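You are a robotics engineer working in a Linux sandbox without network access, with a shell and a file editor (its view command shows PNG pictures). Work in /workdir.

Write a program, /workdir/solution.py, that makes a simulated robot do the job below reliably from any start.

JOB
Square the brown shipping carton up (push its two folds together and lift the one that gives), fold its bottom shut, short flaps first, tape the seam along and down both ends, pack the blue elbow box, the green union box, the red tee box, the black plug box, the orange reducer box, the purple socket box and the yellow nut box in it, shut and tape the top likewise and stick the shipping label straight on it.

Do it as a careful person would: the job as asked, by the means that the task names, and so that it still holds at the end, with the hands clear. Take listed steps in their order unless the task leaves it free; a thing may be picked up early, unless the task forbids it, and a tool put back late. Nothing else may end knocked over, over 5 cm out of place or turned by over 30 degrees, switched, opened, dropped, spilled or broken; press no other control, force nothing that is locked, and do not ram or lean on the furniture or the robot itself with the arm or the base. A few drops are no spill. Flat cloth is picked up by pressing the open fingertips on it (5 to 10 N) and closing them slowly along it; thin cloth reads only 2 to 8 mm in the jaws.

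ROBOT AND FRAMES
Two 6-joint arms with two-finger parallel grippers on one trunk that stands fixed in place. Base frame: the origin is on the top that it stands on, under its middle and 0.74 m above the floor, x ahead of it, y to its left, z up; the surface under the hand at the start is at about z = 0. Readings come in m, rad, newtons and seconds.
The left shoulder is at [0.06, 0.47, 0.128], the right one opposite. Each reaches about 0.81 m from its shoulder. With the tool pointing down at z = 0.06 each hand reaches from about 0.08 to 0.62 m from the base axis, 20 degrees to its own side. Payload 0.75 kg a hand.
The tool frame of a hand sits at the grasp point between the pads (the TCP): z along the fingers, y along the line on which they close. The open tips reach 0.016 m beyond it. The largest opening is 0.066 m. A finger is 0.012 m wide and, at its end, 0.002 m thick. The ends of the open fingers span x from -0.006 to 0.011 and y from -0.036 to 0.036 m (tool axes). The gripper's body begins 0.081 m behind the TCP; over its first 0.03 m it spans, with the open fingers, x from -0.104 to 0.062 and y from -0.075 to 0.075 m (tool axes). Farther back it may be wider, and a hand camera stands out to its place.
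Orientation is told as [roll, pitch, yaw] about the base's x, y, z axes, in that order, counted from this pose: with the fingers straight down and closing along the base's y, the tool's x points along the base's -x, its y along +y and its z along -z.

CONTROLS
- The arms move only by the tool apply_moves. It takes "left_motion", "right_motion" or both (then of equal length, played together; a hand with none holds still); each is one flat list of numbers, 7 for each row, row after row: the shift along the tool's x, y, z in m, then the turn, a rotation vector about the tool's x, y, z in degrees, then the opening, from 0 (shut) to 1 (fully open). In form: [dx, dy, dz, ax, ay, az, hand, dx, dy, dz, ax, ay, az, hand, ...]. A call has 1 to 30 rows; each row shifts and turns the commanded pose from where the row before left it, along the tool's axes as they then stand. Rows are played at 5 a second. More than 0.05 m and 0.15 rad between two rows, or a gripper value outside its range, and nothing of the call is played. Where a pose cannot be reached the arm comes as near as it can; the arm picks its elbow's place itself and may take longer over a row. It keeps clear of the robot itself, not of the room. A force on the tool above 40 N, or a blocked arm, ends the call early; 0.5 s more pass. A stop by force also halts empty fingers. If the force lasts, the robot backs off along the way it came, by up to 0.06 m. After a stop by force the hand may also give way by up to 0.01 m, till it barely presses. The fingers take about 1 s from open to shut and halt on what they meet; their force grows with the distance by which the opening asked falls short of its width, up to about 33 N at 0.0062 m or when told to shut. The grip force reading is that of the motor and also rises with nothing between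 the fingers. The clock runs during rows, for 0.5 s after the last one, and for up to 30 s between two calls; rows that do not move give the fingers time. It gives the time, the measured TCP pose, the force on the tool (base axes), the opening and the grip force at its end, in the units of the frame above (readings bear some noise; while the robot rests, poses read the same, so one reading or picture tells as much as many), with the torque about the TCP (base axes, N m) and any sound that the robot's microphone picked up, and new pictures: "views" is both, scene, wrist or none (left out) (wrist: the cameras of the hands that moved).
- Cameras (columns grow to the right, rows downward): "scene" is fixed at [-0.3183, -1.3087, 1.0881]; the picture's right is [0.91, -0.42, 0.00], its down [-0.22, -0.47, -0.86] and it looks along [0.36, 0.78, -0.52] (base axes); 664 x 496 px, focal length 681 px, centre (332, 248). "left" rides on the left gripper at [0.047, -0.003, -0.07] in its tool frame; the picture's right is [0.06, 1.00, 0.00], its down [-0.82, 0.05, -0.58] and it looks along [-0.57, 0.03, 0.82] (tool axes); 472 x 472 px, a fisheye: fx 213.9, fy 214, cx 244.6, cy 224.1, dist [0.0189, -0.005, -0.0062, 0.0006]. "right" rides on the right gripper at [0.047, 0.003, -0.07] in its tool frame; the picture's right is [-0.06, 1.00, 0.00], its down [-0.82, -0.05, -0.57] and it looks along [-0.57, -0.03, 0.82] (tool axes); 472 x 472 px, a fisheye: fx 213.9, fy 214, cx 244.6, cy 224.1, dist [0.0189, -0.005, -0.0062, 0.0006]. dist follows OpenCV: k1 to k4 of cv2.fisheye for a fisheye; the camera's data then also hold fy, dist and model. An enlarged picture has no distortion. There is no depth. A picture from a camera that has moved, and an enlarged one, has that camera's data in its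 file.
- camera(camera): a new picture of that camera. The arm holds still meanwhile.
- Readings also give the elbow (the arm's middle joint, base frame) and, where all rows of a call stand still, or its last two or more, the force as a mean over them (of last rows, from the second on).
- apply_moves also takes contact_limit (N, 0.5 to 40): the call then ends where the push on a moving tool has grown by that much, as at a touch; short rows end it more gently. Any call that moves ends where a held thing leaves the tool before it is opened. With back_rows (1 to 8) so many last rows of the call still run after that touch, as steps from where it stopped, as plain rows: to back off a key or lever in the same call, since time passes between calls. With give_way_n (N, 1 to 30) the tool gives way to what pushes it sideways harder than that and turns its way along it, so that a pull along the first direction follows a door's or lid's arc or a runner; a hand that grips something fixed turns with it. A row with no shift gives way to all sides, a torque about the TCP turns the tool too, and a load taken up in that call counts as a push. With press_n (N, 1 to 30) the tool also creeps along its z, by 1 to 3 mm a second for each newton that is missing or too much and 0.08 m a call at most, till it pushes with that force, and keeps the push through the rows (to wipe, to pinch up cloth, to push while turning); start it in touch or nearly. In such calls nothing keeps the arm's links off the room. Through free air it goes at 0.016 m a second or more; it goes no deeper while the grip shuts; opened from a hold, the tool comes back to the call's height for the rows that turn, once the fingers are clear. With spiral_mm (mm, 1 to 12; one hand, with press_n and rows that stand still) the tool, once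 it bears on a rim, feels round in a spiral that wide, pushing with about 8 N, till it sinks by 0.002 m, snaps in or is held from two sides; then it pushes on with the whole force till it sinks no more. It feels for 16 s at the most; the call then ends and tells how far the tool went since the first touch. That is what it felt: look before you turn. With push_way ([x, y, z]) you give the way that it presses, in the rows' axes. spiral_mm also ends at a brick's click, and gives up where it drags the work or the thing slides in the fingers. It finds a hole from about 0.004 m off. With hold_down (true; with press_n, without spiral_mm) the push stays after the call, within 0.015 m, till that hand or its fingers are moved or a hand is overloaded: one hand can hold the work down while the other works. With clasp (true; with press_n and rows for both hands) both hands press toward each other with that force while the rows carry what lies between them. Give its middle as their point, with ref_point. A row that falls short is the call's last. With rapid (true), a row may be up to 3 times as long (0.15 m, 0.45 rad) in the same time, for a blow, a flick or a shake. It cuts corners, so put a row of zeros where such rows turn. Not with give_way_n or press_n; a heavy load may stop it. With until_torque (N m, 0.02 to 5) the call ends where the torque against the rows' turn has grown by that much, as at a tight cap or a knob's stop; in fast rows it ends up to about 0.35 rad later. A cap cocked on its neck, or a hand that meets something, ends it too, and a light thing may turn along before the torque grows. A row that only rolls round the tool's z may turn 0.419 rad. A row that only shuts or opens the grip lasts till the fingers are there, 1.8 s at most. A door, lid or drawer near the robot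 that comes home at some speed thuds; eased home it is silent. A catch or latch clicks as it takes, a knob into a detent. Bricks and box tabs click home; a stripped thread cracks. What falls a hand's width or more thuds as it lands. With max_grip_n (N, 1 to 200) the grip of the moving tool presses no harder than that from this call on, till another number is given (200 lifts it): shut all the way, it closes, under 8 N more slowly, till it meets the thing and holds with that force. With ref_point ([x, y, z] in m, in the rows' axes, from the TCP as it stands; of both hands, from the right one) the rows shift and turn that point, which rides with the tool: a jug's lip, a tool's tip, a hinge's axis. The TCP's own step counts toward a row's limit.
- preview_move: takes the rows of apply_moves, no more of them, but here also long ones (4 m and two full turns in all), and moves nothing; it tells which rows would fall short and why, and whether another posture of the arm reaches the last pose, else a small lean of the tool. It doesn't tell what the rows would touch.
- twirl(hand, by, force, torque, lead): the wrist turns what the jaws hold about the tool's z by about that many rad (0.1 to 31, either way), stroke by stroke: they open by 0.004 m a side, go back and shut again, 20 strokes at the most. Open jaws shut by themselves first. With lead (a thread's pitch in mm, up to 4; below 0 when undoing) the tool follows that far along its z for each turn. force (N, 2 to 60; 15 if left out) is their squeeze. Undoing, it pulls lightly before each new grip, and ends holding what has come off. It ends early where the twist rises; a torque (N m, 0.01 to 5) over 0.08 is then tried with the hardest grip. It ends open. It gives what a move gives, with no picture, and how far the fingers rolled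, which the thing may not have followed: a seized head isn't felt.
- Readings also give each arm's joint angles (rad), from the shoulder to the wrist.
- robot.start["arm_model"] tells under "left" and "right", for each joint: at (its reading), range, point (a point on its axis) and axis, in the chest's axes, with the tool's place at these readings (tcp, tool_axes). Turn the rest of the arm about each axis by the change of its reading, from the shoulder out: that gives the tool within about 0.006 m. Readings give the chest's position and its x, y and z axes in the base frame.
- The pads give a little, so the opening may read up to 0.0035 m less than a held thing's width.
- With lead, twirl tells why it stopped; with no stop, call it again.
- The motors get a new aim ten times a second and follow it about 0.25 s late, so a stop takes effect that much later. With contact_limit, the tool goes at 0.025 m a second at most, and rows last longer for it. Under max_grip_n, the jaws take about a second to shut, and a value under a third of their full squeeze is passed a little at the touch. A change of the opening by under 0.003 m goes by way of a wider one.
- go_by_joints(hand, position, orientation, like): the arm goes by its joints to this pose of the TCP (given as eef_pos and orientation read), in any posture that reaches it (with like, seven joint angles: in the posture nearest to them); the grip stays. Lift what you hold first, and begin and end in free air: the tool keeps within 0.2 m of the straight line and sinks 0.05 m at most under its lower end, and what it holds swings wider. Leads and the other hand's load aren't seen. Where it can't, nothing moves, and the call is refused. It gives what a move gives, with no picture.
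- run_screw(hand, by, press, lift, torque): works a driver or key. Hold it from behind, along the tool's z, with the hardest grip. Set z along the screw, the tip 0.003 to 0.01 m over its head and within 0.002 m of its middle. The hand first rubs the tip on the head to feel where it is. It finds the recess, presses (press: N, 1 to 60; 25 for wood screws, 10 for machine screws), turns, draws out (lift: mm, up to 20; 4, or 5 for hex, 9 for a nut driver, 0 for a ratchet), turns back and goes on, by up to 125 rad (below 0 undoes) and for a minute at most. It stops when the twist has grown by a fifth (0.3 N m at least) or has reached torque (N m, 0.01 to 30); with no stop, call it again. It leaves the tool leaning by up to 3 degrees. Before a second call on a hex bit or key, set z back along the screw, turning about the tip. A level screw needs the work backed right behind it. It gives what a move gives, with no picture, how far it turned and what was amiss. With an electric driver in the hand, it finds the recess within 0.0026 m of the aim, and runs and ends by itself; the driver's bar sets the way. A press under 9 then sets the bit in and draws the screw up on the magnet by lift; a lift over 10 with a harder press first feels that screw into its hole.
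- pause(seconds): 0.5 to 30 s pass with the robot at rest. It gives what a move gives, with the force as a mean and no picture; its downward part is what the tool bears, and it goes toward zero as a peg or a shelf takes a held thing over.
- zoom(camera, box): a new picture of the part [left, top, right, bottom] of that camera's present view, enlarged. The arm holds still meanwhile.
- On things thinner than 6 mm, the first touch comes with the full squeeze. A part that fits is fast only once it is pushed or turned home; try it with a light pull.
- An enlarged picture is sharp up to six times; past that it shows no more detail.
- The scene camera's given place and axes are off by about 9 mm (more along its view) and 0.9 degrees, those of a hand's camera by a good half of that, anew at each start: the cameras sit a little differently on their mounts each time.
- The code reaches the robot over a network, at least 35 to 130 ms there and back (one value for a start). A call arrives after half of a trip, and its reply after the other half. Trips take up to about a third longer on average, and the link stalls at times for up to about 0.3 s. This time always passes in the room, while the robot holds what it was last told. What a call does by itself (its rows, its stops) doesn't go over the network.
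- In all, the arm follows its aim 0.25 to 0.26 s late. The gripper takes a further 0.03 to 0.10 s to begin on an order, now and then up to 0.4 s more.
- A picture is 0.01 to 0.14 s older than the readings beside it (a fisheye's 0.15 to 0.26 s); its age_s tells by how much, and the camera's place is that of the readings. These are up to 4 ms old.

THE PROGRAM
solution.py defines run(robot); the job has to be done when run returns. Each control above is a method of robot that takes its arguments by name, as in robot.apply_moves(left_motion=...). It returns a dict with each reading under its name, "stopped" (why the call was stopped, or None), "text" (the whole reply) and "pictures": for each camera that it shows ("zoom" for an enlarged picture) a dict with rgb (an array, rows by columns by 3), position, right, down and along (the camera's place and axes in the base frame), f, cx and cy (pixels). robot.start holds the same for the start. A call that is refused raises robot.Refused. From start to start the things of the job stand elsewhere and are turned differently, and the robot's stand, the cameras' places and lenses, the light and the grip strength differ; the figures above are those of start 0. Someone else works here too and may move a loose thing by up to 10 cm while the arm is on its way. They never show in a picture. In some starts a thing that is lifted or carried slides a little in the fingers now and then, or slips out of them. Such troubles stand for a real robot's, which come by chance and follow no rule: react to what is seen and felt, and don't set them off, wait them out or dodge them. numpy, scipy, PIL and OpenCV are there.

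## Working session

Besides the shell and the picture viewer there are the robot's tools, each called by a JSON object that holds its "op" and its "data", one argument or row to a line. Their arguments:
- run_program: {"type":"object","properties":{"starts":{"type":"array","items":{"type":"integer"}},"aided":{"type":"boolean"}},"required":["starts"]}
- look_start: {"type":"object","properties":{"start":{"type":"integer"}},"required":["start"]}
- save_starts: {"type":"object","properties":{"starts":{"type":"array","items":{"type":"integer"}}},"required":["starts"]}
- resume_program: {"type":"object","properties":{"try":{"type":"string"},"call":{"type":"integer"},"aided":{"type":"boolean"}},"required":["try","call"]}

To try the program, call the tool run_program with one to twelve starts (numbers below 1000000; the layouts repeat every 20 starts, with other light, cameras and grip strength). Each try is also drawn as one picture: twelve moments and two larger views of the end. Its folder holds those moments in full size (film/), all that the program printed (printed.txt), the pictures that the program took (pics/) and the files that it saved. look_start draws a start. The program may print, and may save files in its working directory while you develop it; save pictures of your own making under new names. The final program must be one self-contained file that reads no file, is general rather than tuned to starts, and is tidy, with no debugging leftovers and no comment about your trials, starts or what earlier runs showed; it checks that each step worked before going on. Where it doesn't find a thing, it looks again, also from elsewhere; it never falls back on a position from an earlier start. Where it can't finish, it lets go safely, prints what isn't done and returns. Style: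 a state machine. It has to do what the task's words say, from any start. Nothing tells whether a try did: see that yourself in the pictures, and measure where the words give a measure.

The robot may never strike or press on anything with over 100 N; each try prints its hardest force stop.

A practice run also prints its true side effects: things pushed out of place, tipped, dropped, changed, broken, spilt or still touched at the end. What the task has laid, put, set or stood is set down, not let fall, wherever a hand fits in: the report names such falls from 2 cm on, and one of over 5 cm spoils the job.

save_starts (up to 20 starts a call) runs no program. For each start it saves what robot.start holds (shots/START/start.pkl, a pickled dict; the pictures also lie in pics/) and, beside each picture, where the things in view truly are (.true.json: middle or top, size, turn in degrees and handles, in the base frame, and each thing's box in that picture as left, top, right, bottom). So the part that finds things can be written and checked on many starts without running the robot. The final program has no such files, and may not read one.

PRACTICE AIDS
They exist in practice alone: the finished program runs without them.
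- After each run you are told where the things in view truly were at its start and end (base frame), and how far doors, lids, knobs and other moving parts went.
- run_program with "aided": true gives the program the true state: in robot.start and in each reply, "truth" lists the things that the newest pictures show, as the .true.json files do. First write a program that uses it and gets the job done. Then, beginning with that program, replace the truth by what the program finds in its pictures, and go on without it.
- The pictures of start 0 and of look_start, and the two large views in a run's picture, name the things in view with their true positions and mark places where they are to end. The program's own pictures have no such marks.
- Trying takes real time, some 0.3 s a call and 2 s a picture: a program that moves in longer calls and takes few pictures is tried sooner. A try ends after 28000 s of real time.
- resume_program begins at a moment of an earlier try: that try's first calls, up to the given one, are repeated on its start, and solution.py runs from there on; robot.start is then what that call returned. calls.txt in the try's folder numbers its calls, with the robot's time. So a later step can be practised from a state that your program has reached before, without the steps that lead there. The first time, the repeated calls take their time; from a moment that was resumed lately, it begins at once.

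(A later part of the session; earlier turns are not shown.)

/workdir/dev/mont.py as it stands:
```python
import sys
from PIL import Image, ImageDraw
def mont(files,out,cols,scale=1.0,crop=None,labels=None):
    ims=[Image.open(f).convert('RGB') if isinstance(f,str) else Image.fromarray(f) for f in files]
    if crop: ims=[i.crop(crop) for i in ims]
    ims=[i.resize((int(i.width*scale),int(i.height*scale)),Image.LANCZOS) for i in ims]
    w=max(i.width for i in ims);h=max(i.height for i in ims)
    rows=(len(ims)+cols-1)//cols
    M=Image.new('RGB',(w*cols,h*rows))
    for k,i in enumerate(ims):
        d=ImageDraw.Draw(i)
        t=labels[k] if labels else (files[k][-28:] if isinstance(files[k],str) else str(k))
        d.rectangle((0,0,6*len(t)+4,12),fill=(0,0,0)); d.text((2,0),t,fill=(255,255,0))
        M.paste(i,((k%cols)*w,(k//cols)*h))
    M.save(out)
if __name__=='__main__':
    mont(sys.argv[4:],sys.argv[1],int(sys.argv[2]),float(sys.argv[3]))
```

```bash
cd /workdir; cat src/d_belief.py src/e_view.py
```

```text
# ---------------------------------------------------------------- estimate

OFFSET, FLEX, DRIFT, BASE, MOUNT = (slice(6 * i, 6 * i + 6) for i in range(5))
ARM_SPREAD = np.r_[np.array([1, 1, 1, 2.5, 2, 2]) * DEG, 0, 0.002, 0.003, 0.01, 0.01, 0.01,
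                   np.array([0.08, 0.08, 0.1, 0.15, 0.15, 0.15]) * DEG,
                   [0.5 * DEG] * 3, [0.004] * 3, [0.4 * DEG] * 3, [0.0035] * 3]
CAMERA_AT = {h: np.array([0.047, -0.003 * SIDE[h], -0.0695]) for h in HANDS}
CAMERA_AXES = {h: frame([-0.574, 0.0344 * SIDE[h], 0.818], [-0.819, 0.049 * SIDE[h], -0.575]) for h in HANDS}


def twists(axes, points):
    """Columns (spin, shift at the origin) for turning about each axis through its point."""
    return np.vstack([np.transpose(axes), np.cross(points, axes).T])


def free_twists(R, p):
    """Columns for turning about, and then shifting along, the axes R at the point p."""
    return np.hstack([twists(R.T, np.tile(p, (3, 1))), np.vstack([np.zeros((3, 3)), R])])


class Belief:
    """One Gaussian over the things' states, the arms' reading errors and the cameras' mounts."""

    def __init__(self):
        self.mean, self.cov, self.slot = np.zeros(0), np.zeros((0, 0)), {}
        self.holder = {}
        self.load = {h: 0.0 for h in HANDS}
        self.read = {h: np.zeros(6) for h in HANDS}
        self.absent = set()
        for h in HANDS:
            self.set(h, np.zeros(len(ARM_SPREAD)), ARM_SPREAD)
            self.set(h + " fingers", [FULL_OPENING], [0.0003])
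            self.holder[h + " fingers"] = h
        self.set("scene", np.zeros(6), [0.8 * DEG] * 3 + [0.009] * 3)

    def __getitem__(self, name):
        return self.mean[self.slot[name]]

    def __contains__(self, name):
        return name in self.slot and name not in self.absent

    def things(self):
        return [name for name in self.slot if name in MODELS and name not in self.absent]

    def set(self, name, values, spread, first=0):
        """Start a state (or its entries from first on) afresh."""
        if name not in self.slot:
            self.slot[name] = slice(len(self.mean), len(self.mean) + len(values))
            self.mean, self.cov = np.pad(self.mean, (0, len(values))), np.pad(self.cov, (0, len(values)))
        self.absent.discard(name)
        i = self.slot[name].start + first + np.arange(len(values))
        self.mean[i] = values
        self.cov[i, :] = self.cov[:, i] = 0
        self.cov[i, i] = np.square(spread)

    def loosen(self, name, spread, first=0):
        i = self.slot[name].start + first + np.arange(len(spread))
        self.cov[i, i] += np.square(spread)

    def spread(self, name):
        return np.sqrt(np.diag(self.cov)[self.slot[name]])

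    def note_posture(self, hand, q):
        """The part of an arm's error that no model explains fades as its joints travel."""
        keep = np.exp(-np.abs(q - self.read[hand]).sum() / 1.5)
        i = np.arange(len(self.mean))[self.slot[hand]][DRIFT]
        self.mean[i] *= keep
        self.cov[i, :] *= keep
        self.cov[:, i] *= keep
        self.cov[i, i] += (1 - keep ** 2) * ARM_SPREAD[DRIFT] ** 2
        self.read[hand] = q

    def joint_error(self, hand, q):
        """True minus read joint angles."""
        e = self[hand]
        return e[OFFSET] + e[FLEX] * gravity_torques(hand, q, self.load[hand]) + e[DRIFT]

    def base(self, hand):
        """Turn and shift that take the arm's nominal place to its true one."""
        e = self[hand][BASE]
        R = rot(e[:3])
        return R, SHOULDER[hand] + e[3:] - R @ SHOULDER[hand]

    def true_joints(self, hand):
        return self.read[hand] + self.joint_error(hand, self.read[hand])

    def tool(self, hand):
        """The true pose of a TCP."""
        p, R = forward(hand, self.true_joints(hand))
        base_R, base_p = self.base(hand)
        return base_R @ p + base_p, base_R @ R

    def tool_twists(self, hand):
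        """How the true tool moves with every entry of the estimate."""
        elbow, wrist, _, frames = links(hand, self.true_joints(hand))
        joints = twists([F[:, k] for F, k in zip(frames, JOINT_AXES)], [SHOULDER[hand]] * 2 + [elbow] + [wrist] * 3)
        J = np.zeros((6, len(self.mean)))
        own = J[:, self.slot[hand]]
        own[:, OFFSET] = own[:, DRIFT] = joints
        own[:, FLEX] = joints * gravity_torques(hand, self.read[hand], self.load[hand])
        own[:, BASE] = free_twists(np.eye(3), SHOULDER[hand])
        return J

    def parts(self, name, state=None):
        """Axes and centres of a thing's solids in the base frame."""
        axes, centres = MODELS[name].place(self[name] if state is None else state)
        if name in self.holder:
            p, R = self.tool(self.holder[name])
            return R @ axes, p + centres @ R.T
        return axes, centres

    def pose(self, name):
        p, R = self[name][:3].copy(), attitude(self[name])
        if name in self.holder:
            tool_p, tool_R = self.tool(self.holder[name])
            return tool_p + tool_R @ p, tool_R @ R
        return p, R

    def solids(self, names):
        return [part for name in names for part in zip(MODELS[name].solids, *self.parts(name))]

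    def snapshot(self):
        return self.mean.copy(), self.cov.copy()

    def restore(self, snapshot):
        self.mean, self.cov = snapshot[0].copy(), snapshot[1].copy()


# ---------------------------------------------------------------- pictures

# hue and its tolerance (degrees), least and greatest saturation, least and greatest brightness
COLOURS = {"card": (33, 8, 0.24, 0.8, 0.05, 1.3), "tape": (30, 10, 0.5, 1.1, 0.15, 1.6),
           "blue": (218, 16, 0.4, 1.1, 0.25, 1.6), "green": (138, 25, 0.32, 1.1, 0.15, 1.6),
           "red": (0, 9, 0.42, 1.1, 0.2, 1.6), "orange": (19.5, 7, 0.5, 1.1, 0.3, 1.6),
           "purple": (261, 18, 0.32, 1.1, 0.2, 1.6), "yellow": (47, 8, 0.5, 1.1, 0.3, 1.6),
           "black": (0, 999, -1, 0.4, -1, 0.42), "slate": (0, 999, -1, 0.55, -1, 0.5),
           "paper": (0, 999, -1, 0.2, 0.75, 9)}


def likeness(rgb, colour, rim=False):
    """From 0 to 1: how well white-balanced pixels fit a named colour (paler, on a box's thin rim)."""
    hue, tolerance, dull, vivid, dark, bright = COLOURS[colour]
    if rim and colour in BOXES:
        tolerance, dull, bright = tolerance + 5, dull * 0.45, bright + 0.12
    h, s, v = np.moveaxis(cv2.cvtColor(np.ascontiguousarray(rgb), cv2.COLOR_RGB2HSV), 2, 0)
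    fit = ramp(np.abs(wrap(h - hue, 360)), tolerance + 3, tolerance - 3)
    fit *= ramp(s, dull - 0.05, dull + 0.05) * ramp(s, vivid + 0.05, vivid - 0.05)
    return fit * ramp(v, dark - 0.04, dark + 0.04) * ramp(v, bright + 0.06, bright - 0.06)


def robot_likeness(rgb):
    """From 0 to 1: dark and without colour, as the arms and the rim of a fisheye are."""
    top = rgb.max(axis=-1)
    return ramp(top, 0.52, 0.42) * np.maximum(ramp((top - rgb.min(axis=-1)) / (top + 1e-3), 0.3, 0.2), top < 0.06)


class View:
    """A picture, with the white of the bench scaled to one, and the camera that took it."""

    def __init__(self, picture, camera, belief, balls, white=None):
        self.camera, self.belief = camera, belief
        rgb = picture["rgb"].astype(np.float32)
        self.white = self.find_white(rgb) if white is None else white
        self.rgb = cv2.GaussianBlur(rgb / self.white, (0, 0), 0.6)
        self.size = np.array(rgb.shape[1::-1])
        self.focal = np.array([picture["f"], picture.get("fy", picture["f"])])
        self.centre = np.array([picture["cx"], picture["cy"]]) - 0.5
        self.dist = picture["dist"] if picture.get("model") == "fisheye" else None
        self.told_p = np.array(picture["position"], float)
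        self.told_R = frame(picture["along"], np.array(picture["down"], float))
        self.balls = balls
        self.place()

    @staticmethod
    def find_white(rgb):
        pixels = rgb[::4, ::4].reshape(-1, 3)
        top = pixels.max(axis=1)
        plain = pixels[(top - pixels.min(axis=1) < 0.24 * top) & (top > 110) & (top < 252)]
        if len(plain) < 50:
            return np.full(3, 200, np.float32)
        level = plain.sum(axis=1)
        return np.median(plain[level >= np.percentile(level, 40)], axis=0)

    def place(self):
        """Put the camera where the estimate has it."""
        if self.camera == "scene":
            e = self.belief["scene"]
            self.p, self.R = self.told_p + e[3:], rot(e[:3]) @ self.told_R
        else:
            e = self.belief[self.camera][MOUNT]
            p, R = self.belief.tool(self.camera)
            self.p, self.R = p + R @ (CAMERA_AT[self.camera] + e[3:]), R @ rot(e[:3]) @ CAMERA_AXES[self.camera]

    def twists(self):
        """How the camera moves with every entry of the estimate."""
        belief = self.belief
        if self.camera == "scene":
            J = np.zeros((6, len(belief.mean)))
            J[:, belief.slot["scene"]] = free_twists(np.eye(3), self.p)
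        else:
            J = belief.tool_twists(self.camera)
            J[:, belief.slot[self.camera]][:, MOUNT] = free_twists(belief.tool(self.camera)[1], self.p)
        return J

    def bend(self, angle):
        k, a = self.dist, angle * angle
        return angle * (1 + a * (k[0] + a * (k[1] + a * (k[2] + a * k[3]))))

    def pixels(self, points):
        local = (points - self.p) @ self.R
        if self.dist is None:
            return self.centre + self.focal * local[..., :2] / np.maximum(local[..., 2:], 1e-3)
        r = np.hypot(local[..., 0], local[..., 1]) + 1e-12
        angle = np.minimum(np.arctan2(r, local[..., 2]), 1.5)
        return self.centre + self.focal * local[..., :2] * (self.bend(angle) / r)[..., None]

    def rays(self, pixels):
        xy = (np.asarray(pixels, float) - self.centre) / self.focal
        if self.dist is None:
            return unit(np.concatenate([xy, np.ones(xy.shape[:-1] + (1,))], axis=-1)) @ self.R.T
        r = np.hypot(xy[..., 0], xy[..., 1])[..., None] + 1e-12
        angle = np.minimum(r, 1.4)
        for _ in range(3):
            angle = np.minimum(angle + r - self.bend(angle), 1.5)
        return np.concatenate([xy / r * np.sin(angle), np.cos(angle)], axis=-1) @ self.R.T

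    def shows(self, pixels):
        inside = ((pixels > 2) & (pixels < self.size - 3)).all(axis=-1)
        if self.dist is not None:
            inside &= np.linalg.norm((pixels - self.centre) / self.focal, axis=-1) < 1.07
        return inside

    def sample(self, pixels, image=None):
        """Values of the picture (or of a map made from it) at a two-dimensional array of pixels."""
        return cv2.remap(self.rgb if image is None else image, pixels.astype(np.float32), None,
                         cv2.INTER_LINEAR, borderMode=cv2.BORDER_CONSTANT)


def cast(origin, rays, solids):
    """Distance, index and normal of the first of the placed solids that each ray meets."""
    depth, index, normal = np.full(len(rays), np.inf), np.full(len(rays), -1), np.zeros((len(rays), 3))
    for i, (solid, R, p) in enumerate(solids):
        away = p - origin
        reach, dist = norm(solid.half), norm(away)
        near = np.flatnonzero(rays @ away > (np.sqrt(dist ** 2 - reach ** 2) if dist > reach else -dist))
        if len(near):
            t, face = solid.hit(-away @ R, rays[near] @ R)
            nearer = t < depth[near]
            k = near[nearer]
            depth[k], index[k], normal[k] = t[nearer], i, solid.normals[face[nearer]] @ R.T
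    return depth, index, normal


def behind_balls(origin, points, balls):
    """Which points are hidden from the origin by any of the balls (x, y, z, radius)."""
    if not len(balls):
        return np.zeros(len(points), bool)
    sight, away = points - origin, balls[:, :3] - origin
    dist = np.linalg.norm(sight, axis=1, keepdims=True)
    along = np.clip(sight / dist @ away.T, 0, dist)
    return ((away ** 2).sum(axis=1) - along ** 2 < balls[:, 3] ** 2).any(axis=1)


class Outline:
    """Points on the visible outlines of some things, and the picture's edges near them."""

    PEAKS = 4

    def __init__(self, view, names, only=None):
        belief, self.view = view.belief, view
        self.owners = [(name, i) for name in belief.things() for i in range(len(MODELS[name].solids))]
        solids = belief.solids(belief.things()) + FIXTURES
        found = [self.points_on(k, *solids[k]) for k, (name, i) in enumerate(self.owners)
                 if name in names and only in (None, i)]
        solid, edge, local, point, outward = (np.concatenate(column) for column in zip(*found))
        sight = point - view.p
        dist = np.linalg.norm(sight, axis=1, keepdims=True)
        nudge = np.minimum(0.0015, 0.008 * dist) * outward
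        _, inner, inner_normal = cast(view.p, unit(sight - nudge), solids)
        depth, outer, outer_normal = cast(view.p, unit(sight + 4 * nudge), solids)
        colours = np.array([part[0].colour for part in solids] + [""])
        alike = (colours[outer] == colours[solid]) & (outer >= 0)
        distinct = ((inner_normal * outer_normal).sum(axis=1) < 0.8) | (depth > dist[:, 0] + 0.025)
        keep = ((inner == solid) & (depth > dist[:, 0] - 0.004) & (~alike | distinct)
                & view.shows(view.pixels(point)) & ~behind_balls(view.p, point, view.balls))
        self.solid, self.local, self.point, self.dist = solid[keep], local[keep], point[keep], dist[keep, 0]
        self.colour, self.alike, self.behind = colours[solid[keep]], alike[keep], colours[outer[keep]]
        self.name, self.part = (np.array(column)[self.solid] for column in zip(*self.owners))
        _, group, crowd = np.unique(self.solid * 1000 + edge[keep], return_inverse=True, return_counts=True)
        self.share = np.minimum(1, 4 / crowd[group])
        self.pixel = view.pixels(self.point)
        stretch = np.stack([view.pixels(self.point + 1e-5 * axis) - self.pixel for axis in (X, Y, Z)], axis=2) / 1e-5
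        tangent = unit(np.einsum("nij,nj->ni", stretch, np.cross(sight[keep], outward[keep])))
        self.normal = np.column_stack([tangent[:, 1], -tangent[:, 0]])
        self.gradient = np.einsum("ni,nij->nj", self.normal, stretch)
        sign = np.sign((self.gradient * outward[keep]).sum(axis=1, keepdims=True))
        self.normal, self.gradient = self.normal * sign, self.gradient * sign

    def points_on(self, index, solid, R, p):
        view = self.view
        eye = (view.p - p) @ R
        facing = solid.normals @ eye > solid.offsets
        edges = np.flatnonzero(solid.drawn & (facing[solid.faces[:, 0]] != facing[solid.faces[:, 1]]))
        a, b = solid.starts[edges], solid.ends[edges]
        span = np.linalg.norm(unit(a - eye) - unit(b - eye), axis=1) * view.focal[0]
        counts = np.clip(span / 7 + 0.6, 0, 20).astype(int) * (np.linalg.norm(b - a, axis=1) > 0.005)
        k = np.repeat(np.arange(len(edges)), counts)
        t = (np.arange(len(k)) - np.repeat(np.cumsum(counts) - counts, counts) + 0.8) / (counts[k] + 0.6)
        local = a[k] + (b - a)[k] * t[:, None]
        outward = unit(np.cross((b - a)[k], local - eye))
        outward *= np.sign((outward * (local - solid.corners.mean(axis=0))).sum(axis=1, keepdims=True))
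        return np.full(len(k), index), edges[k], local, p + local @ R.T, outward @ R.T

    def jacobian(self):
        """How far the points move across their edges with every entry of the estimate."""
        belief = self.view.belief
        moved = np.hstack([np.cross(self.point, self.gradient), self.gradient])
        J = -moved @ self.view.twists()
        for name in np.unique(self.name):
            own, state = self.name == name, belief[name]
            for j, step in enumerate(1e-5 * np.eye(len(state)), belief.slot[name].start):
                axes, centres = belief.parts(name, state + step)
                shifted = centres[self.part[own]] + np.einsum("nij,nj->ni", axes[self.part[own]], self.local[own])
                J[own, j] = ((shifted - self.point[own]) * self.gradient[own]).sum(axis=1) / 1e-5
            if name in belief.holder:
                J[own] += moved[own] @ belief.tool_twists(belief.holder[name])
        return J

    def search(self, window):
        """Offsets and strengths of the best few edges across each point, and whether it is hidden."""
        offsets = np.arange(-window - 4, window + 4.1, 0.5)
        rgb = self.view.sample(self.pixel[:, None] + self.normal[:, None] * offsets[:, None])
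        own = np.zeros(rgb.shape[:2])
        for colour in np.unique(self.colour):
            own[self.colour == colour] = likeness(rgb[self.colour == colour], colour, rim=True)
        dark = robot_likeness(rgb)
        dark[np.isin(self.colour, ("black", "slate")) | np.isin(self.behind, ("black", "slate"))] = 0
        step = np.linalg.norm(np.diff(np.log(rgb + 0.15), axis=1), axis=2)
        step = step[:, :-1] + step[:, 1:]
        middle, before, after = step[:, 7:-7], step[:, 6:-8], step[:, 8:-6]
        inside = np.maximum(own[:, 2:-14], own[:, 5:-11])
        outside = np.minimum(own[:, 14:-2], own[:, 16:])
        fitting = np.where(self.alike[:, None], 0.6 * np.maximum(own[:, 14:-2], own[:, 16:]), 1 - outside)
        strength = (ramp(middle, 0.025, 0.16) * inside * fitting * (1 - np.minimum(dark[:, 14:-2], dark[:, 16:]))
                    * (middle > before) * (middle >= after))
        strength *= 0.6 + 0.4 * ramp(middle, 0, 0.6)
        exact = offsets[8:-8] + 0.25 * (after - before) / np.maximum(2 * middle - before - after, 1e-6)
        best = np.argsort(-strength, axis=1)[:, :self.PEAKS]
        centre = len(offsets) // 2
        hidden = dark[:, centre - 6:centre + 9].mean(axis=1) > 0.35
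        return np.take_along_axis(exact, best, 1), np.take_along_axis(strength, best, 1), hidden


class Match:
    """Which outline points of a fit could be seen, and which of them met an edge in the picture."""

    def __init__(self, name=(), part=(), counted=(), matched=()):
        self.name, self.part = np.array(name, str), np.array(part, int)
        self.counted, self.matched = np.array(counted, bool), np.array(matched, bool)

    def tally(self, name, part=None):
        own = (self.name == name) & (self.part == (self.part if part is None else part))
        return int(self.counted[own].sum()), int(self.matched[own].sum())

    def confirms(self, name, part=None, least=10):
        seen, matched = self.tally(name, part)
        return matched >= least and matched >= 0.6 * seen

    def denies(self, name, part=None):
        seen, matched = self.tally(name, part)
        return seen >= 8 and matched < 0.45 * seen


def fit_edges(views, names, rounds=4):
    """Refine the estimate with pictures (one per camera at the most) by the outlines of some things."""
    belief = views[0].belief
    start = belief.mean.copy()
    for freedom in np.geomspace(1, 0.05, rounds):
        for view in views:
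            view.place()
        outlines = [o for o in (Outline(view, names) for view in views) if len(o.point)]
        if not outlines:
            belief.mean = start
            return Match()
        name, part, share, alike = (np.concatenate([getattr(o, k) for o in outlines])
                                    for k in ("name", "part", "share", "alike"))
        grain = np.concatenate([np.hypot(0.45, 0.0008 * o.view.focal[0] / o.dist) for o in outlines])
        J = np.vstack([o.jacobian() for o in outlines])
        used = np.flatnonzero(J.any(axis=0))
        J, prior = J[:, used], belief.cov[np.ix_(used, used)]
        doubt = np.minimum(freedom * np.sqrt(((J @ prior) * J).sum(axis=1)), 22)
        window = int(np.clip(2.5 * doubt.max(), 6, 50))
        offsets, strength, hidden = (np.concatenate(column) for column in zip(*(o.search(window) for o in outlines)))
        so_far, shift = J @ (belief.mean - start)[used], np.zeros(len(J))
        for cooling in (1, 1, 0.7, 0.5, 0.35, 0.25):
            width = np.hypot(1.3 * grain, cooling * doubt)[:, None]
            vote = strength * np.exp(-0.5 * ((offsets - shift[:, None]) / width) ** 2)
            total = vote.sum(axis=1) + 1e-9
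            target = (vote * offsets).sum(axis=1) / total
            weight = total / (total + 0.12) * share / (grain ** 2 + (0.4 * cooling * doubt) ** 2)
            information = (J.T * weight) @ J
            spread = np.eye(len(used)) + information @ prior
            pull = np.linalg.solve(spread, J.T @ (weight * (target + so_far)))
            shift = J @ (prior @ pull) - so_far
        belief.mean = start + belief.cov[:, used] @ pull
    cov = belief.cov - belief.cov[:, used] @ np.linalg.solve(spread, information) @ belief.cov[used]
    belief.cov = (cov + cov.T) / 2
    for view in views:
        view.place()
    matched = ((strength > 0.15) & (np.abs(offsets - shift[:, None]) < 1 + 1.5 * grain[:, None])).any(axis=1)
    match = Match(name, part, matched | (~hidden & ~alike), matched)
    match.outlines = outlines
    return match


class ColourMap:
    """Where a picture speaks for (+1) or against (-1) a thing, and where it cannot tell (0)."""

    CELL = 4

    def __init__(self, view, name):
        self.view, self.name, belief = view, name, view.belief
        self.grid = np.stack(np.meshgrid(*(np.arange(1.5, n, self.CELL) for n in view.size)), axis=-1)
        self.rays = view.rays(self.grid.reshape(-1, 2))
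        others = belief.solids([n for n in belief.things() if n != name]) + FIXTURES
        self.depth = cast(view.p, self.rays, others)[0]
        self.depth[behind_balls(view.p, view.p + 2 * self.rays, view.balls) | ~view.shows(self.grid).ravel()] = 0
        self.to_bench = np.where(self.rays[:, 2] < -0.02, -view.p[2] / np.minimum(self.rays[:, 2], -0.02), 9)
        self.free = (self.depth > self.to_bench - 0.03).reshape(self.grid.shape[:2])
        self.maps = {}

    def enlarge(self, cells):
        return cv2.resize(cells.astype(np.float32), None, fx=self.CELL, fy=self.CELL)[:self.view.size[1], :self.view.size[0]]

    def __getitem__(self, colour):
        if colour not in self.maps:
            rgb = self.view.rgb
            like = likeness(rgb, colour)
            if colour in ("black", "slate"):
                like *= self.enlarge(cv2.erode(self.free.astype(np.uint8), np.ones((3, 3), np.uint8)))
            if self.name in BOXES:
                like = self.filled(like)
            known = np.maximum(like, 1 - robot_likeness(rgb)) * self.enlarge(self.depth.reshape(self.free.shape) > 0)
            self.maps[colour] = cv2.GaussianBlur((2 * like - 1) * known, (0, 0), 1.0)
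        return self.maps[colour]

    @staticmethod
    def filled(like):
        """A box's colour, spread over the white labels that it surrounds."""
        mask = cv2.morphologyEx((like > 0.4).astype(np.uint8), cv2.MORPH_CLOSE, np.ones((7, 7), np.uint8))
        for contour in cv2.findContours(mask, cv2.RETR_EXTERNAL, cv2.CHAIN_APPROX_SIMPLE)[0]:
            cv2.fillConvexPoly(mask, cv2.convexHull(contour), 1)
        return mask.astype(np.float32)

    def patches(self, colour, height):
        """Place at a height, and area, of the free patches of a colour on the bench."""
        mask = (self.view.sample(self.grid, self[colour]) > 0.2) & self.free
        count, _, stats, centres = cv2.connectedComponentsWithStats(mask.astype(np.uint8))
        rays = self.view.rays(centres[1:] * self.CELL + 1.5)
        reach = (height - self.view.p[2]) / np.minimum(rays[:, 2], -1e-3)
        areas = stats[1:, cv2.CC_STAT_AREA] * (self.CELL * reach / self.view.focal[0]) ** 2
        return [(p, area) for p, area in zip(self.view.p + reach[:, None] * rays, areas)
                if -0.05 < p[0] < 0.68 and abs(p[1]) < 0.62]

    def scores(self, state, shifts, turns):
        """Mean support for the thing at a state moved by each turn and shift, and the area that this rests on."""
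        view = self.view
        solids = list(zip(MODELS[self.name].solids, *view.belief.parts(self.name, state)))
        depth, index, _ = cast(view.p, self.rays, solids)
        colours = np.array([part[0].colour for part in solids] + [""])[index]
        seen = np.flatnonzero((depth < self.depth) & ~np.isin(colours, ("", "paper")))
        total = np.zeros((len(turns), len(shifts)))
        if not len(seen):
            return total, 0.0
        area = ((self.CELL * depth[seen] / view.focal[0]) ** 2).sum()
        seen = seen[np.linspace(0, len(seen) - 1, min(len(seen), 220)).astype(int)]
        local = view.p + depth[seen, None] * self.rays[seen] - state[:3]
        for colour in np.unique(colours[seen]):
            points = (local[colours[seen] == colour] @ turn(2, turns).transpose(0, 2, 1))[:, None] + shifts[:, None]
            pixels = view.pixels(points.reshape(total.size, -1, 3) + state[:3])
            total += view.sample(pixels, self[colour]).sum(axis=1).reshape(total.shape)
        return total / len(seen), area


def best_by_colour(maps, guesses, reach, swing):
    """The state near any of the guesses that the colours support best, and that support (up to one)."""
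    def improve(state, reach, swing, count):
        steps = np.linspace(-reach, reach, count)
        shifts = np.array([(x, y, 0) for x in steps for y in steps])
        turns = np.linspace(-swing, swing, 5 if swing else 1)
        scores, areas = zip(*(m.scores(state, shifts, turns) for m in maps))
        total = sum(score * area for score, area in zip(scores, areas))
        i, j = np.unravel_index(total.argmax(), total.shape)
        state = state.copy()
        state[:3] += shifts[j]
        state[3] += turns[i]
        return total[i, j], sum(areas), state

    tried = [improve(np.array(guess, float), reach, swing, int(np.clip(reach / 0.007, 3, 6)) * 2 + 1) for guess in guesses]
    total, area, state = max(tried, key=lambda result: result[0])
    for _ in range(2):
        reach, swing = reach / 3, swing / 2.5
        total, area, state = improve(state, reach, swing, 7)
    return state, total / (area + 1e-9), area
```

```bash
cd /workdir; cat src/f_arms.py; cat dev/lib.py
```

```text
# ---------------------------------------------------------------- moving the arms

Pose = collections.namedtuple("Pose", "p R opening", defaults=(None, None, None))
TIP_AT = np.array([0.003, 0, TIP])


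def tip_pose(point, R, opening=None):
    """The pose that brings the middle of the fingertips to a point."""
    return Pose(point - R @ TIP_AT, R, opening)


def between(a, b, t):
    return Pose(a.p + t * (b.p - a.p), a.R @ rot(t * rotvec(a.R.T @ b.R)), b.opening)


def steps_between(a, b, step, angle):
    return max(1, int(np.ceil(max(norm(b.p - a.p) / step, norm(rotvec(a.R.T @ b.R)) / angle) - 1e-6)))


def joint_leg(a, b, step):
    """Postures from a to b; where the wrist straightens, it alone moves, since its roll is not defined there."""
    corners = [a, b]
    if a[4] * b[4] < 0:
        straight, bend = a + (b - a) * a[4] / (a[4] - b[4]), np.eye(6)[4] * np.sign(a[4])
        corners = [a, straight + min(0.2, abs(a[4])) * bend, straight - min(0.2, abs(b[4])) * bend, b]
    parts = [np.linspace(u, v, int(np.abs((v - u) * [2, 2, 1.7, 0.9, 1, 0.7]).max() / step) + 2)[1:]
             for u, v in zip(corners, corners[1:])]
    return np.vstack(parts)


class Room:
    """What one arm has to keep clear of."""

    def __init__(self, arms, hand, ignore=(), opening=None, other=True, extra=()):
        belief, self.hand = arms.belief, hand
        self.opening = arms.opening[hand] if opening is None else opening
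        self.carried, self.base = arms.carried(hand), belief.base(hand)
        names = [n for n in belief.things() if n not in belief.holder and n not in ignore]
        solids = ARM_BASE[hand] + ARM_BASE[OTHER[hand]] + POLE + belief.solids(names) + arms.keep_out + list(extra)
        self.halves = np.array([solid.half for solid, _, _ in solids])
        self.axes = np.hstack([R for _, R, _ in solids])
        self.origins = np.concatenate([p @ R for _, R, p in solids])
        self.walls = arms.walls
        self.other = arms.balls(OTHER[hand])[None] if other else None

    def balls(self, q):
        balls = arm_balls(self.hand, q, self.opening, self.carried)
        balls[..., :3] = balls[..., :3] @ self.base[0].T + self.base[1]
        return balls

    def gaps(self, q, on_bench=False):
        """The least free space round the arm in each of an array of true postures."""
        balls = self.balls(q)
        centres, radii = balls[..., :3], balls[..., 3]
        outside = np.abs(centres @ self.axes - self.origins).reshape(*radii.shape, -1, 3) - self.halves
        gaps = np.linalg.norm(np.maximum(outside, 0), axis=3) + np.minimum(outside.max(axis=3), 0) - radii[..., None]
        gaps[:, :UPPER_BALLS, :len(ARM_BASE[self.hand])] = 1
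        gaps[:, :, :2 * len(ARM_BASE[self.hand]) + len(POLE)] -= 0.008
        above = centres[..., 2] - radii
        if on_bench:
            above[:, ARM_BALLS:ARM_BALLS + 6] = above[:, ARM_BALLS + 8 + len(BODY_BALLS):] = 1
        least = [gaps.min(axis=(1, 2)), above.min(axis=1),
                 ((self.walls - centres[..., :2]).min(axis=2) - radii).min(axis=1),
                 ball_gaps(balls[:, :ARM_BALLS - 2], balls[:, ARM_BALLS:])]
        if self.other is not None:
            least.append(ball_gaps(balls, self.other))
        return np.min(least, axis=0)

    def route(self, start, goal, rng):
        """Corners of a clear path in joint space (a two-sided random tree, then shortened), or None."""
        end_gaps = self.gaps(np.array([start, goal]))

        def clear(a, b):
            q = joint_leg(a, b, 0.07)
            needed = np.minimum.reduce([np.full(len(q), 0.022)] + [
                gap - 0.002 + 0.03 * np.abs(q - end).max(axis=1) for end, gap in zip((start, goal), end_gaps)])
            return all((self.gaps(q[k::3]) >= needed[k::3]).all() for k in range(min(3, len(q))))

        def branch(tree, k):
            return (branch(tree, tree[k][1]) if k else []) + [tree[k][0]]

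        def nearest(tree, q):
            return int(np.argmin([np.abs(node - q).sum() for node, _ in tree]))

        if clear(start, goal):
            return [start, goal]
        trees = [[(start, 0)], [(goal, 0)]]
        for k in range(700):
            tree, far = trees[k % 2], trees[1 - k % 2]
            aim = start + (goal - start) * rng.random() + rng.normal(size=6) * [0.5, 0.4, 0.4, 0.7, 0.7, 0.9] * (0.6 + k / 250)
            parent = nearest(tree, aim)
            stride = aim - tree[parent][0]
            q = tree[parent][0] + stride * min(1, rng.choice([0.25, 0.6, 1.5]) / np.abs(stride).max())
            if joint_margin(q) < 0.08 or q[2] < 0.35 or abs(q[4]) < 0.2 or not clear(tree[parent][0], q):
                continue
            tree.append((q, parent))
            joint = nearest(far, q)
            if clear(q, far[joint][0]):
                path = branch(tree, len(tree) - 1) + branch(far, joint)[::-1]
                return self.shorten(path[::-1] if k % 2 else path, clear)
        return None

    @staticmethod
    def shorten(path, clear):
        short, i = [path[0]], 0
        while i < len(path) - 1:
            i = next(j for j in range(len(path) - 1, i, -1) if j == i + 1 or clear(path[i], path[j]))
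            short.append(path[i])
        for _ in range(2):
            for i in range(1, len(short) - 1):
                q = (2 * short[i] + short[i - 1] + short[i + 1]) / 4
                if abs(q[4]) > 0.2 and clear(short[i - 1], q) and clear(q, short[i + 1]):
                    short[i] = q
        return short


Choice = collections.namedtuple("Choice", "score start postures option")


class Arms:
    """Moves the true hands: the reading errors and the joints' lag are allowed for."""

    def __init__(self, robot, belief):
        self.robot, self.belief, self.reply = robot, belief, robot.start
        self.rng = np.random.default_rng(0)
        self.walls, self.keep_out = np.array([0.65, 0.6]), []
        self.opening = {h: min(FULL_OPENING, self.reply[h + "_width"]) for h in HANDS}
        self.command, self.aim, self.way, self.adrift = {}, {}, {}, set()
        self.heard = ""
        self.take(self.reply)
        for h in HANDS:
            self.start_from_reading(h)

    def take(self, reply):
        self.reply = {k: v for k, v in reply.items() if k != "pictures"}
        self.heard += reply.get("text") or ""
        for h in HANDS:
            joints = read_joints(reply, h)
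            exact = inverse(h, *read_pose(reply, h), joints)
            self.belief.note_posture(h, joints if exact is None or np.abs(exact - joints).max() > 0.02 else exact)
            self.belief.set(h + " fingers", [max(0, reply[h + "_width"])], [0.0003])

    def start_from_reading(self, hand):
        self.command[hand] = read_pose(self.reply, hand)
        self.aim[hand], self.way[hand] = self.belief.read[hand].copy(), np.zeros(6)
        self.adrift.add(hand)

    def width(self, hand):
        return self.reply[hand + "_width"]

    def posture(self, hand):
        """The true posture that an arm aims at."""
        return self.aim[hand] + self.belief.joint_error(hand, self.aim[hand])

    def pose_of(self, hand, q):
        p, R = forward(hand, q)
        base_R, base_p = self.belief.base(hand)
        return Pose(base_R @ p + base_p, base_R @ R, self.opening[hand])

    def pose(self, hand):
        return self.pose_of(hand, self.posture(hand))

    def held_back(self, hand):
        """Where the TCP is less where it aims: a few millimetres in free air, more against something."""
        return forward(hand, self.belief.read[hand])[0] - forward(hand, self.aim[hand])[0]

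    def postures_for(self, hand, pose):
        base_R, base_p = self.belief.base(hand)
        return postures(hand, (pose.p - base_p) @ base_R, base_R.T @ pose.R)

    def solve(self, hand, pose, near):
        q = min(self.postures_for(hand, pose), key=lambda q: np.abs(q - near).sum(), default=None)
        return None if q is None or np.abs(q - near).max() > 1.6 else q

    def carried(self, hand):
        """Balls round what a hand holds, in its tool frame."""
        balls = []
        for name, holder in self.belief.holder.items():
            if holder == hand and name in CARRIED_BALLS:
                state, own = self.belief[name], CARRIED_BALLS[name]
                balls.append(np.column_stack([state[:3] + own[:, :3] @ attitude(state).T, own[:, 3]]))
        return balls

    def balls(self, hand):
        balls = arm_balls(hand, self.belief.true_joints(hand), self.width(hand), self.carried(hand))[0]
        base_R, base_p = self.belief.base(hand)
        balls[:, :3] = balls[:, :3] @ base_R.T + base_p
        return balls

    def limit_margin(self, hand, q):
        """Room to the joints' limits and to a stretched elbow, for true postures."""
        q = np.atleast_2d(q) - self.belief[hand][OFFSET]
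        return min(joint_margin(q).min(), q[:, 2].min() - 0.3)

    def rate(self, hand, options, room):
        """All usable ways to play one of the options (cost, poses, ...), the best first."""
        choices, here = [], self.posture(hand)
        for option in options:
            cost, poses = option[:2]
            for start in self.postures_for(hand, poses[0]):
                path = [start]
                for pose in poses[1:]:
                    path.append(self.solve(hand, pose, path[-1]))
                    if path[-1] is None:
                        break
                else:
                    path = np.array(path)
                    margin = min(self.limit_margin(hand, path), np.abs(path[:, 4]).min() - 0.06)
                    gap = room.gaps(path, on_bench=True).min() if margin > 0.03 else -1
                    if gap > 0.001:
                        score = min(margin / 0.2, gap / 0.02, 1) - cost - 0.01 * np.abs(start - here).sum()
                        choices.append(Choice(score, start, path, option))
        return sorted(choices, key=lambda choice: -choice.score)

    def choose(self, hand, options, ignore=(), other=True):
        options = list(options)
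        opening = max((pose.opening or 0) for pose in options[0][1])
        choices = self.rate(hand, options, Room(self, hand, ignore, opening, other))
        if not choices:
            raise Trouble(f"the {hand} arm has no way to do this")
        return choices[0]

    def choose_both(self, options, ignore=()):
        """The best pair of choices with which the two hands stay apart."""
        rooms, choices = {}, {}
        for h in HANDS:
            rooms[h] = Room(self, h, ignore, max((pose.opening or 0) for pose in options[h][0][1]), other=False)
            choices[h] = self.rate(h, options[h], rooms[h])[:10]
        pairs = []
        for pair in itertools.product(*choices.values()):
            count = max(len(c.postures) for c in pair)
            gap = ball_gaps(*(rooms[h].balls(c.postures[np.minimum(np.arange(count), len(c.postures) - 1)])
                              for h, c in zip(HANDS, pair))).min()
            if gap > 0:
                scores = [c.score for c in pair]
                pairs.append((min(scores) + 0.3 * max(scores) + 0.6 * min(1, gap / 0.015), pair))
        if not pairs:
            raise Trouble("the arms have no way to do this together")
        return dict(zip(HANDS, max(pairs, key=lambda scored: scored[0])[1]))

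    def play(self, plans, **options):
        """Run rows of (true posture, opening) for one or both hands. Tells whether they ran to their end."""
        count = max(len(plan) for plan in plans.values())
        rows, ways = [], {h: self.way[h] for h in plans}
        last = {h: (Pose(*self.command[h]), self.aim[h]) for h in plans}
        for k in range(count):
            row = {}
            for h, plan in plans.items():
                q, opening = plan[min(k, len(plan) - 1)]
                aim = q - self.belief.joint_error(h, q - self.belief[h][OFFSET])
                ways[h] = np.clip(ways[h] + (aim - last[h][1]) / 0.002, -1, 1)
                lag = joint_lag(gravity_torques(h, aim, self.belief.load[h]), ways[h])
                row[h] = Pose(*forward(h, aim - lag), opening), aim, ways[h]
            parts = max(steps_between(last[h][0], row[h][0], 0.047, 0.145) for h in plans)
            rows += [{h: (between(last[h][0], row[h][0], i / parts), *row[h][1:]) for h in plans}
                     for i in range(1, parts + 1)]
            last = row
        for first in range(0, len(rows), 30):
            motions = {h + "_motion": [] for h in plans}
            for row in rows[first:first + 30]:
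                for h, (pose, self.aim[h], self.way[h]) in row.items():
                    p, R = self.command[h]
                    numbers = np.r_[(pose.p - p) @ R, rotvec(R.T @ pose.R) / DEG, np.clip(pose.opening / FULL_OPENING, 0, 1)]
                    motions[h + "_motion"] += np.round(numbers, 7).tolist()
                    self.command[h], self.opening[h] = pose[:2], pose.opening
            self.take(self.robot.apply_moves(views="none", **motions, **options))
            astray = [h for h in plans if norm(self.held_back(h)) > 0.06
                      or np.abs(self.belief.read[h] - self.aim[h]).max() > 0.6]
            if self.reply["stopped"] or astray:
                for h in plans:
                    self.start_from_reading(h)
                return False
        return True

    def follow(self, step=0.02, must=True, **paths):
        """Move on straight lines through true poses; both hands' lists are played stage by stage together."""
        now = {h: self.pose(h) for h in paths}
        near = {h: self.posture(h) for h in paths}
        plans = {h: [] for h in paths}
        for stage in itertools.zip_longest(*paths.values(), fillvalue=Pose()):
            goals = {h: Pose(*(old if new is None else new for old, new in zip(now[h], pose)))
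                     for h, pose in zip(paths, stage)}
            count = max(steps_between(now[h], goals[h], step, 0.04 + 3.5 * step) for h in paths)
            for h in paths:
                for i in range(1, count + 1):
                    pose = between(now[h], goals[h], i / count)
                    near[h] = self.solve(h, pose, near[h])
                    if near[h] is None or joint_margin(near[h] - self.belief[h][OFFSET]) < 0.012:
                        raise Trouble(f"the {h} arm cannot follow the path")
                    plans[h].append((near[h], pose.opening))
            now = goals
        done = self.play(plans)
        if must and not done:
            raise Trouble("a move was stopped: " + str(self.reply["stopped"]))
        return done

    def grip(self, **openings):
        self.play({h: [(self.posture(h), opening)] * 2 for h, opening in openings.items()})

    def pause(self, seconds):
        self.take(self.robot.pause(seconds=seconds))

    def regain(self, hand):
        """After a stop the robot's own aim is not known exactly; this sets it anew."""
        q = self.aim[hand]
        p, R = forward(hand, q - joint_lag(gravity_torques(hand, q, self.belief.load[hand]), np.zeros(6)))
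        state = as_state(p, R @ FINGERS_DOWN)
        like = np.insert(q * ([-1, 1, 1, -1, 1, -1] if hand == "left" else 1), 2, 0)
        try:
            self.take(self.robot.go_by_joints(hand=hand, position=p.tolist(), orientation=state[[4, 5, 3]].tolist(),
                                              like=like.tolist()))
        except self.robot.Refused:
            return
        self.command[hand] = p, R
        self.adrift.discard(hand)
        if self.reply["stopped"]:
            self.start_from_reading(hand)

    def rows_along(self, hand, path, pace):
        dense = np.vstack([path[:1]] + [joint_leg(a, b, 0.02) for a, b in zip(path, path[1:])])
        elbow, _, tcp, frames = links(hand, dense)
        turned = np.linalg.norm(np.diff(frames[5], axis=0), axis=(1, 2)) / np.sqrt(2)
        effort = np.max([np.linalg.norm(np.diff(tcp, axis=0), axis=1) / 0.04, turned / 0.135,
                         np.abs(np.diff(dense, axis=0)).max(axis=1) / 0.19], axis=0) / pace
        clock = np.r_[0, np.cumsum(effort)]
        count = int(clock[-1]) + 2
        speed = np.minimum(1, np.minimum(np.arange(count), np.arange(count)[::-1]) * 0.6 + 0.5)
        times = np.cumsum(speed) / speed.sum() * clock[-1]
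        return np.column_stack([np.interp(times, clock, column) for column in dense.T])

    def travel(self, pace=1.0, ignore=(), **goals):
        """Bring one or both arms to true postures by planned paths that touch nothing."""
        for attempt in range(3):
            for h in goals:
                if h in self.adrift and Room(self, h, ignore).gaps(self.posture(h))[0] > 0.012:
                    self.regain(h)
            plans = self.plan(goals, pace, ignore)
            if all(self.play({h: [(q, self.opening[h]) for q in rows] for h, rows in plan.items()}) for plan in plans):
                short = [h for h in goals if norm(self.held_back(h)) > 0.012 + 0.03 * self.belief.load[h]]
                if not short:
                    return
                for h in short:
                    self.start_from_reading(h)
        raise Trouble("an arm did not arrive")

    def plan(self, goals, pace, ignore):
        """Rows for the arms in turn, or for both at once where they stay well apart."""
        for order in itertools.permutations(goals):
            plans, rooms = {}, {}
            for h in order:
                rooms[h] = Room(self, h, ignore)
                if plans:
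                    rooms[h].other = rooms[OTHER[h]].balls(goals[OTHER[h]])
                path = rooms[h].route(self.posture(h), goals[h], self.rng)
                if path is None:
                    break
                plans[h] = self.rows_along(h, np.array(path), pace)
            else:
                if len(plans) == 2:
                    k = np.arange(max(len(rows) for rows in plans.values()))
                    gaps = ball_gaps(*(rooms[h].balls(plans[h][np.minimum(k, len(plans[h]) - 1)]) for h in HANDS))
                    if gaps.min() >= min(0.04, gaps[0], gaps[-1]):
                        return [plans]
                return [{h: plans[h]} for h in order]
        raise Trouble("no clear path")


import glob,pickle,json,sys,time,os
os.environ['OPENBLAS_NUM_THREADS']='1'
sys.path.insert(0,'/workdir/dev')
for _f in sorted(glob.glob('/workdir/src/[a-y]_*.py')): exec(compile(open(_f).read(),_f,'exec'))
from mont import mont
np.set_printoptions(precision=3,suppress=True,linewidth=200)
def from_truth(bel,tr,sp=0.001):
    T={t['name']:t for t in tr}; s=[sp,sp,1e-4,0.5*DEG,1e-4,1e-4]
    for n,t in T.items():
        k=n.split()[0] if n.endswith('box') else {'label feeder':'feeder','red tape gun':'gun'}.get(n)
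        if k: bel.set(k,[*t['centre'][:2],{'feeder':0.0365}.get(k,t['centre'][2]),t['yaw']*DEG,0,0],s)
    c=T['brown shipping carton']; u=heading(c['yaw']); m=np.array(c['centre'])+0.075*u+0.0046*Z
    bel.set('carton',np.r_[m,c['yaw']*DEG,np.pi/2,0,2*DEG,np.zeros(8)],s+[1e-4]*9)
def overlay(view,scale=2):
    im=cv2.resize((np.clip(view.rgb*200,0,255)).astype('u1'),None,fx=scale,fy=scale,interpolation=cv2.INTER_CUBIC)
    if hasattr(view,'last'):
        o,m,c=view.last
        for u,a,b,k in zip(view.pixels(o.point),m,c,o.alike):
            cv2.circle(im,tuple(((u+.5)*scale*16-8).astype(int)),int(10*scale),((0,255,255) if k else (0,255,0)) if a else (255,0,0) if b else (255,0,255),-1,cv2.LINE_AA,4)
    return im
def set_read(bel,h,pic,near):
    R=frame(pic['along'],np.array(pic['down']))@CAMERA_AXES[h].T; bel.note_posture(h,inverse(h,pic['position']-R@CAMERA_AT[h],R,near))
```

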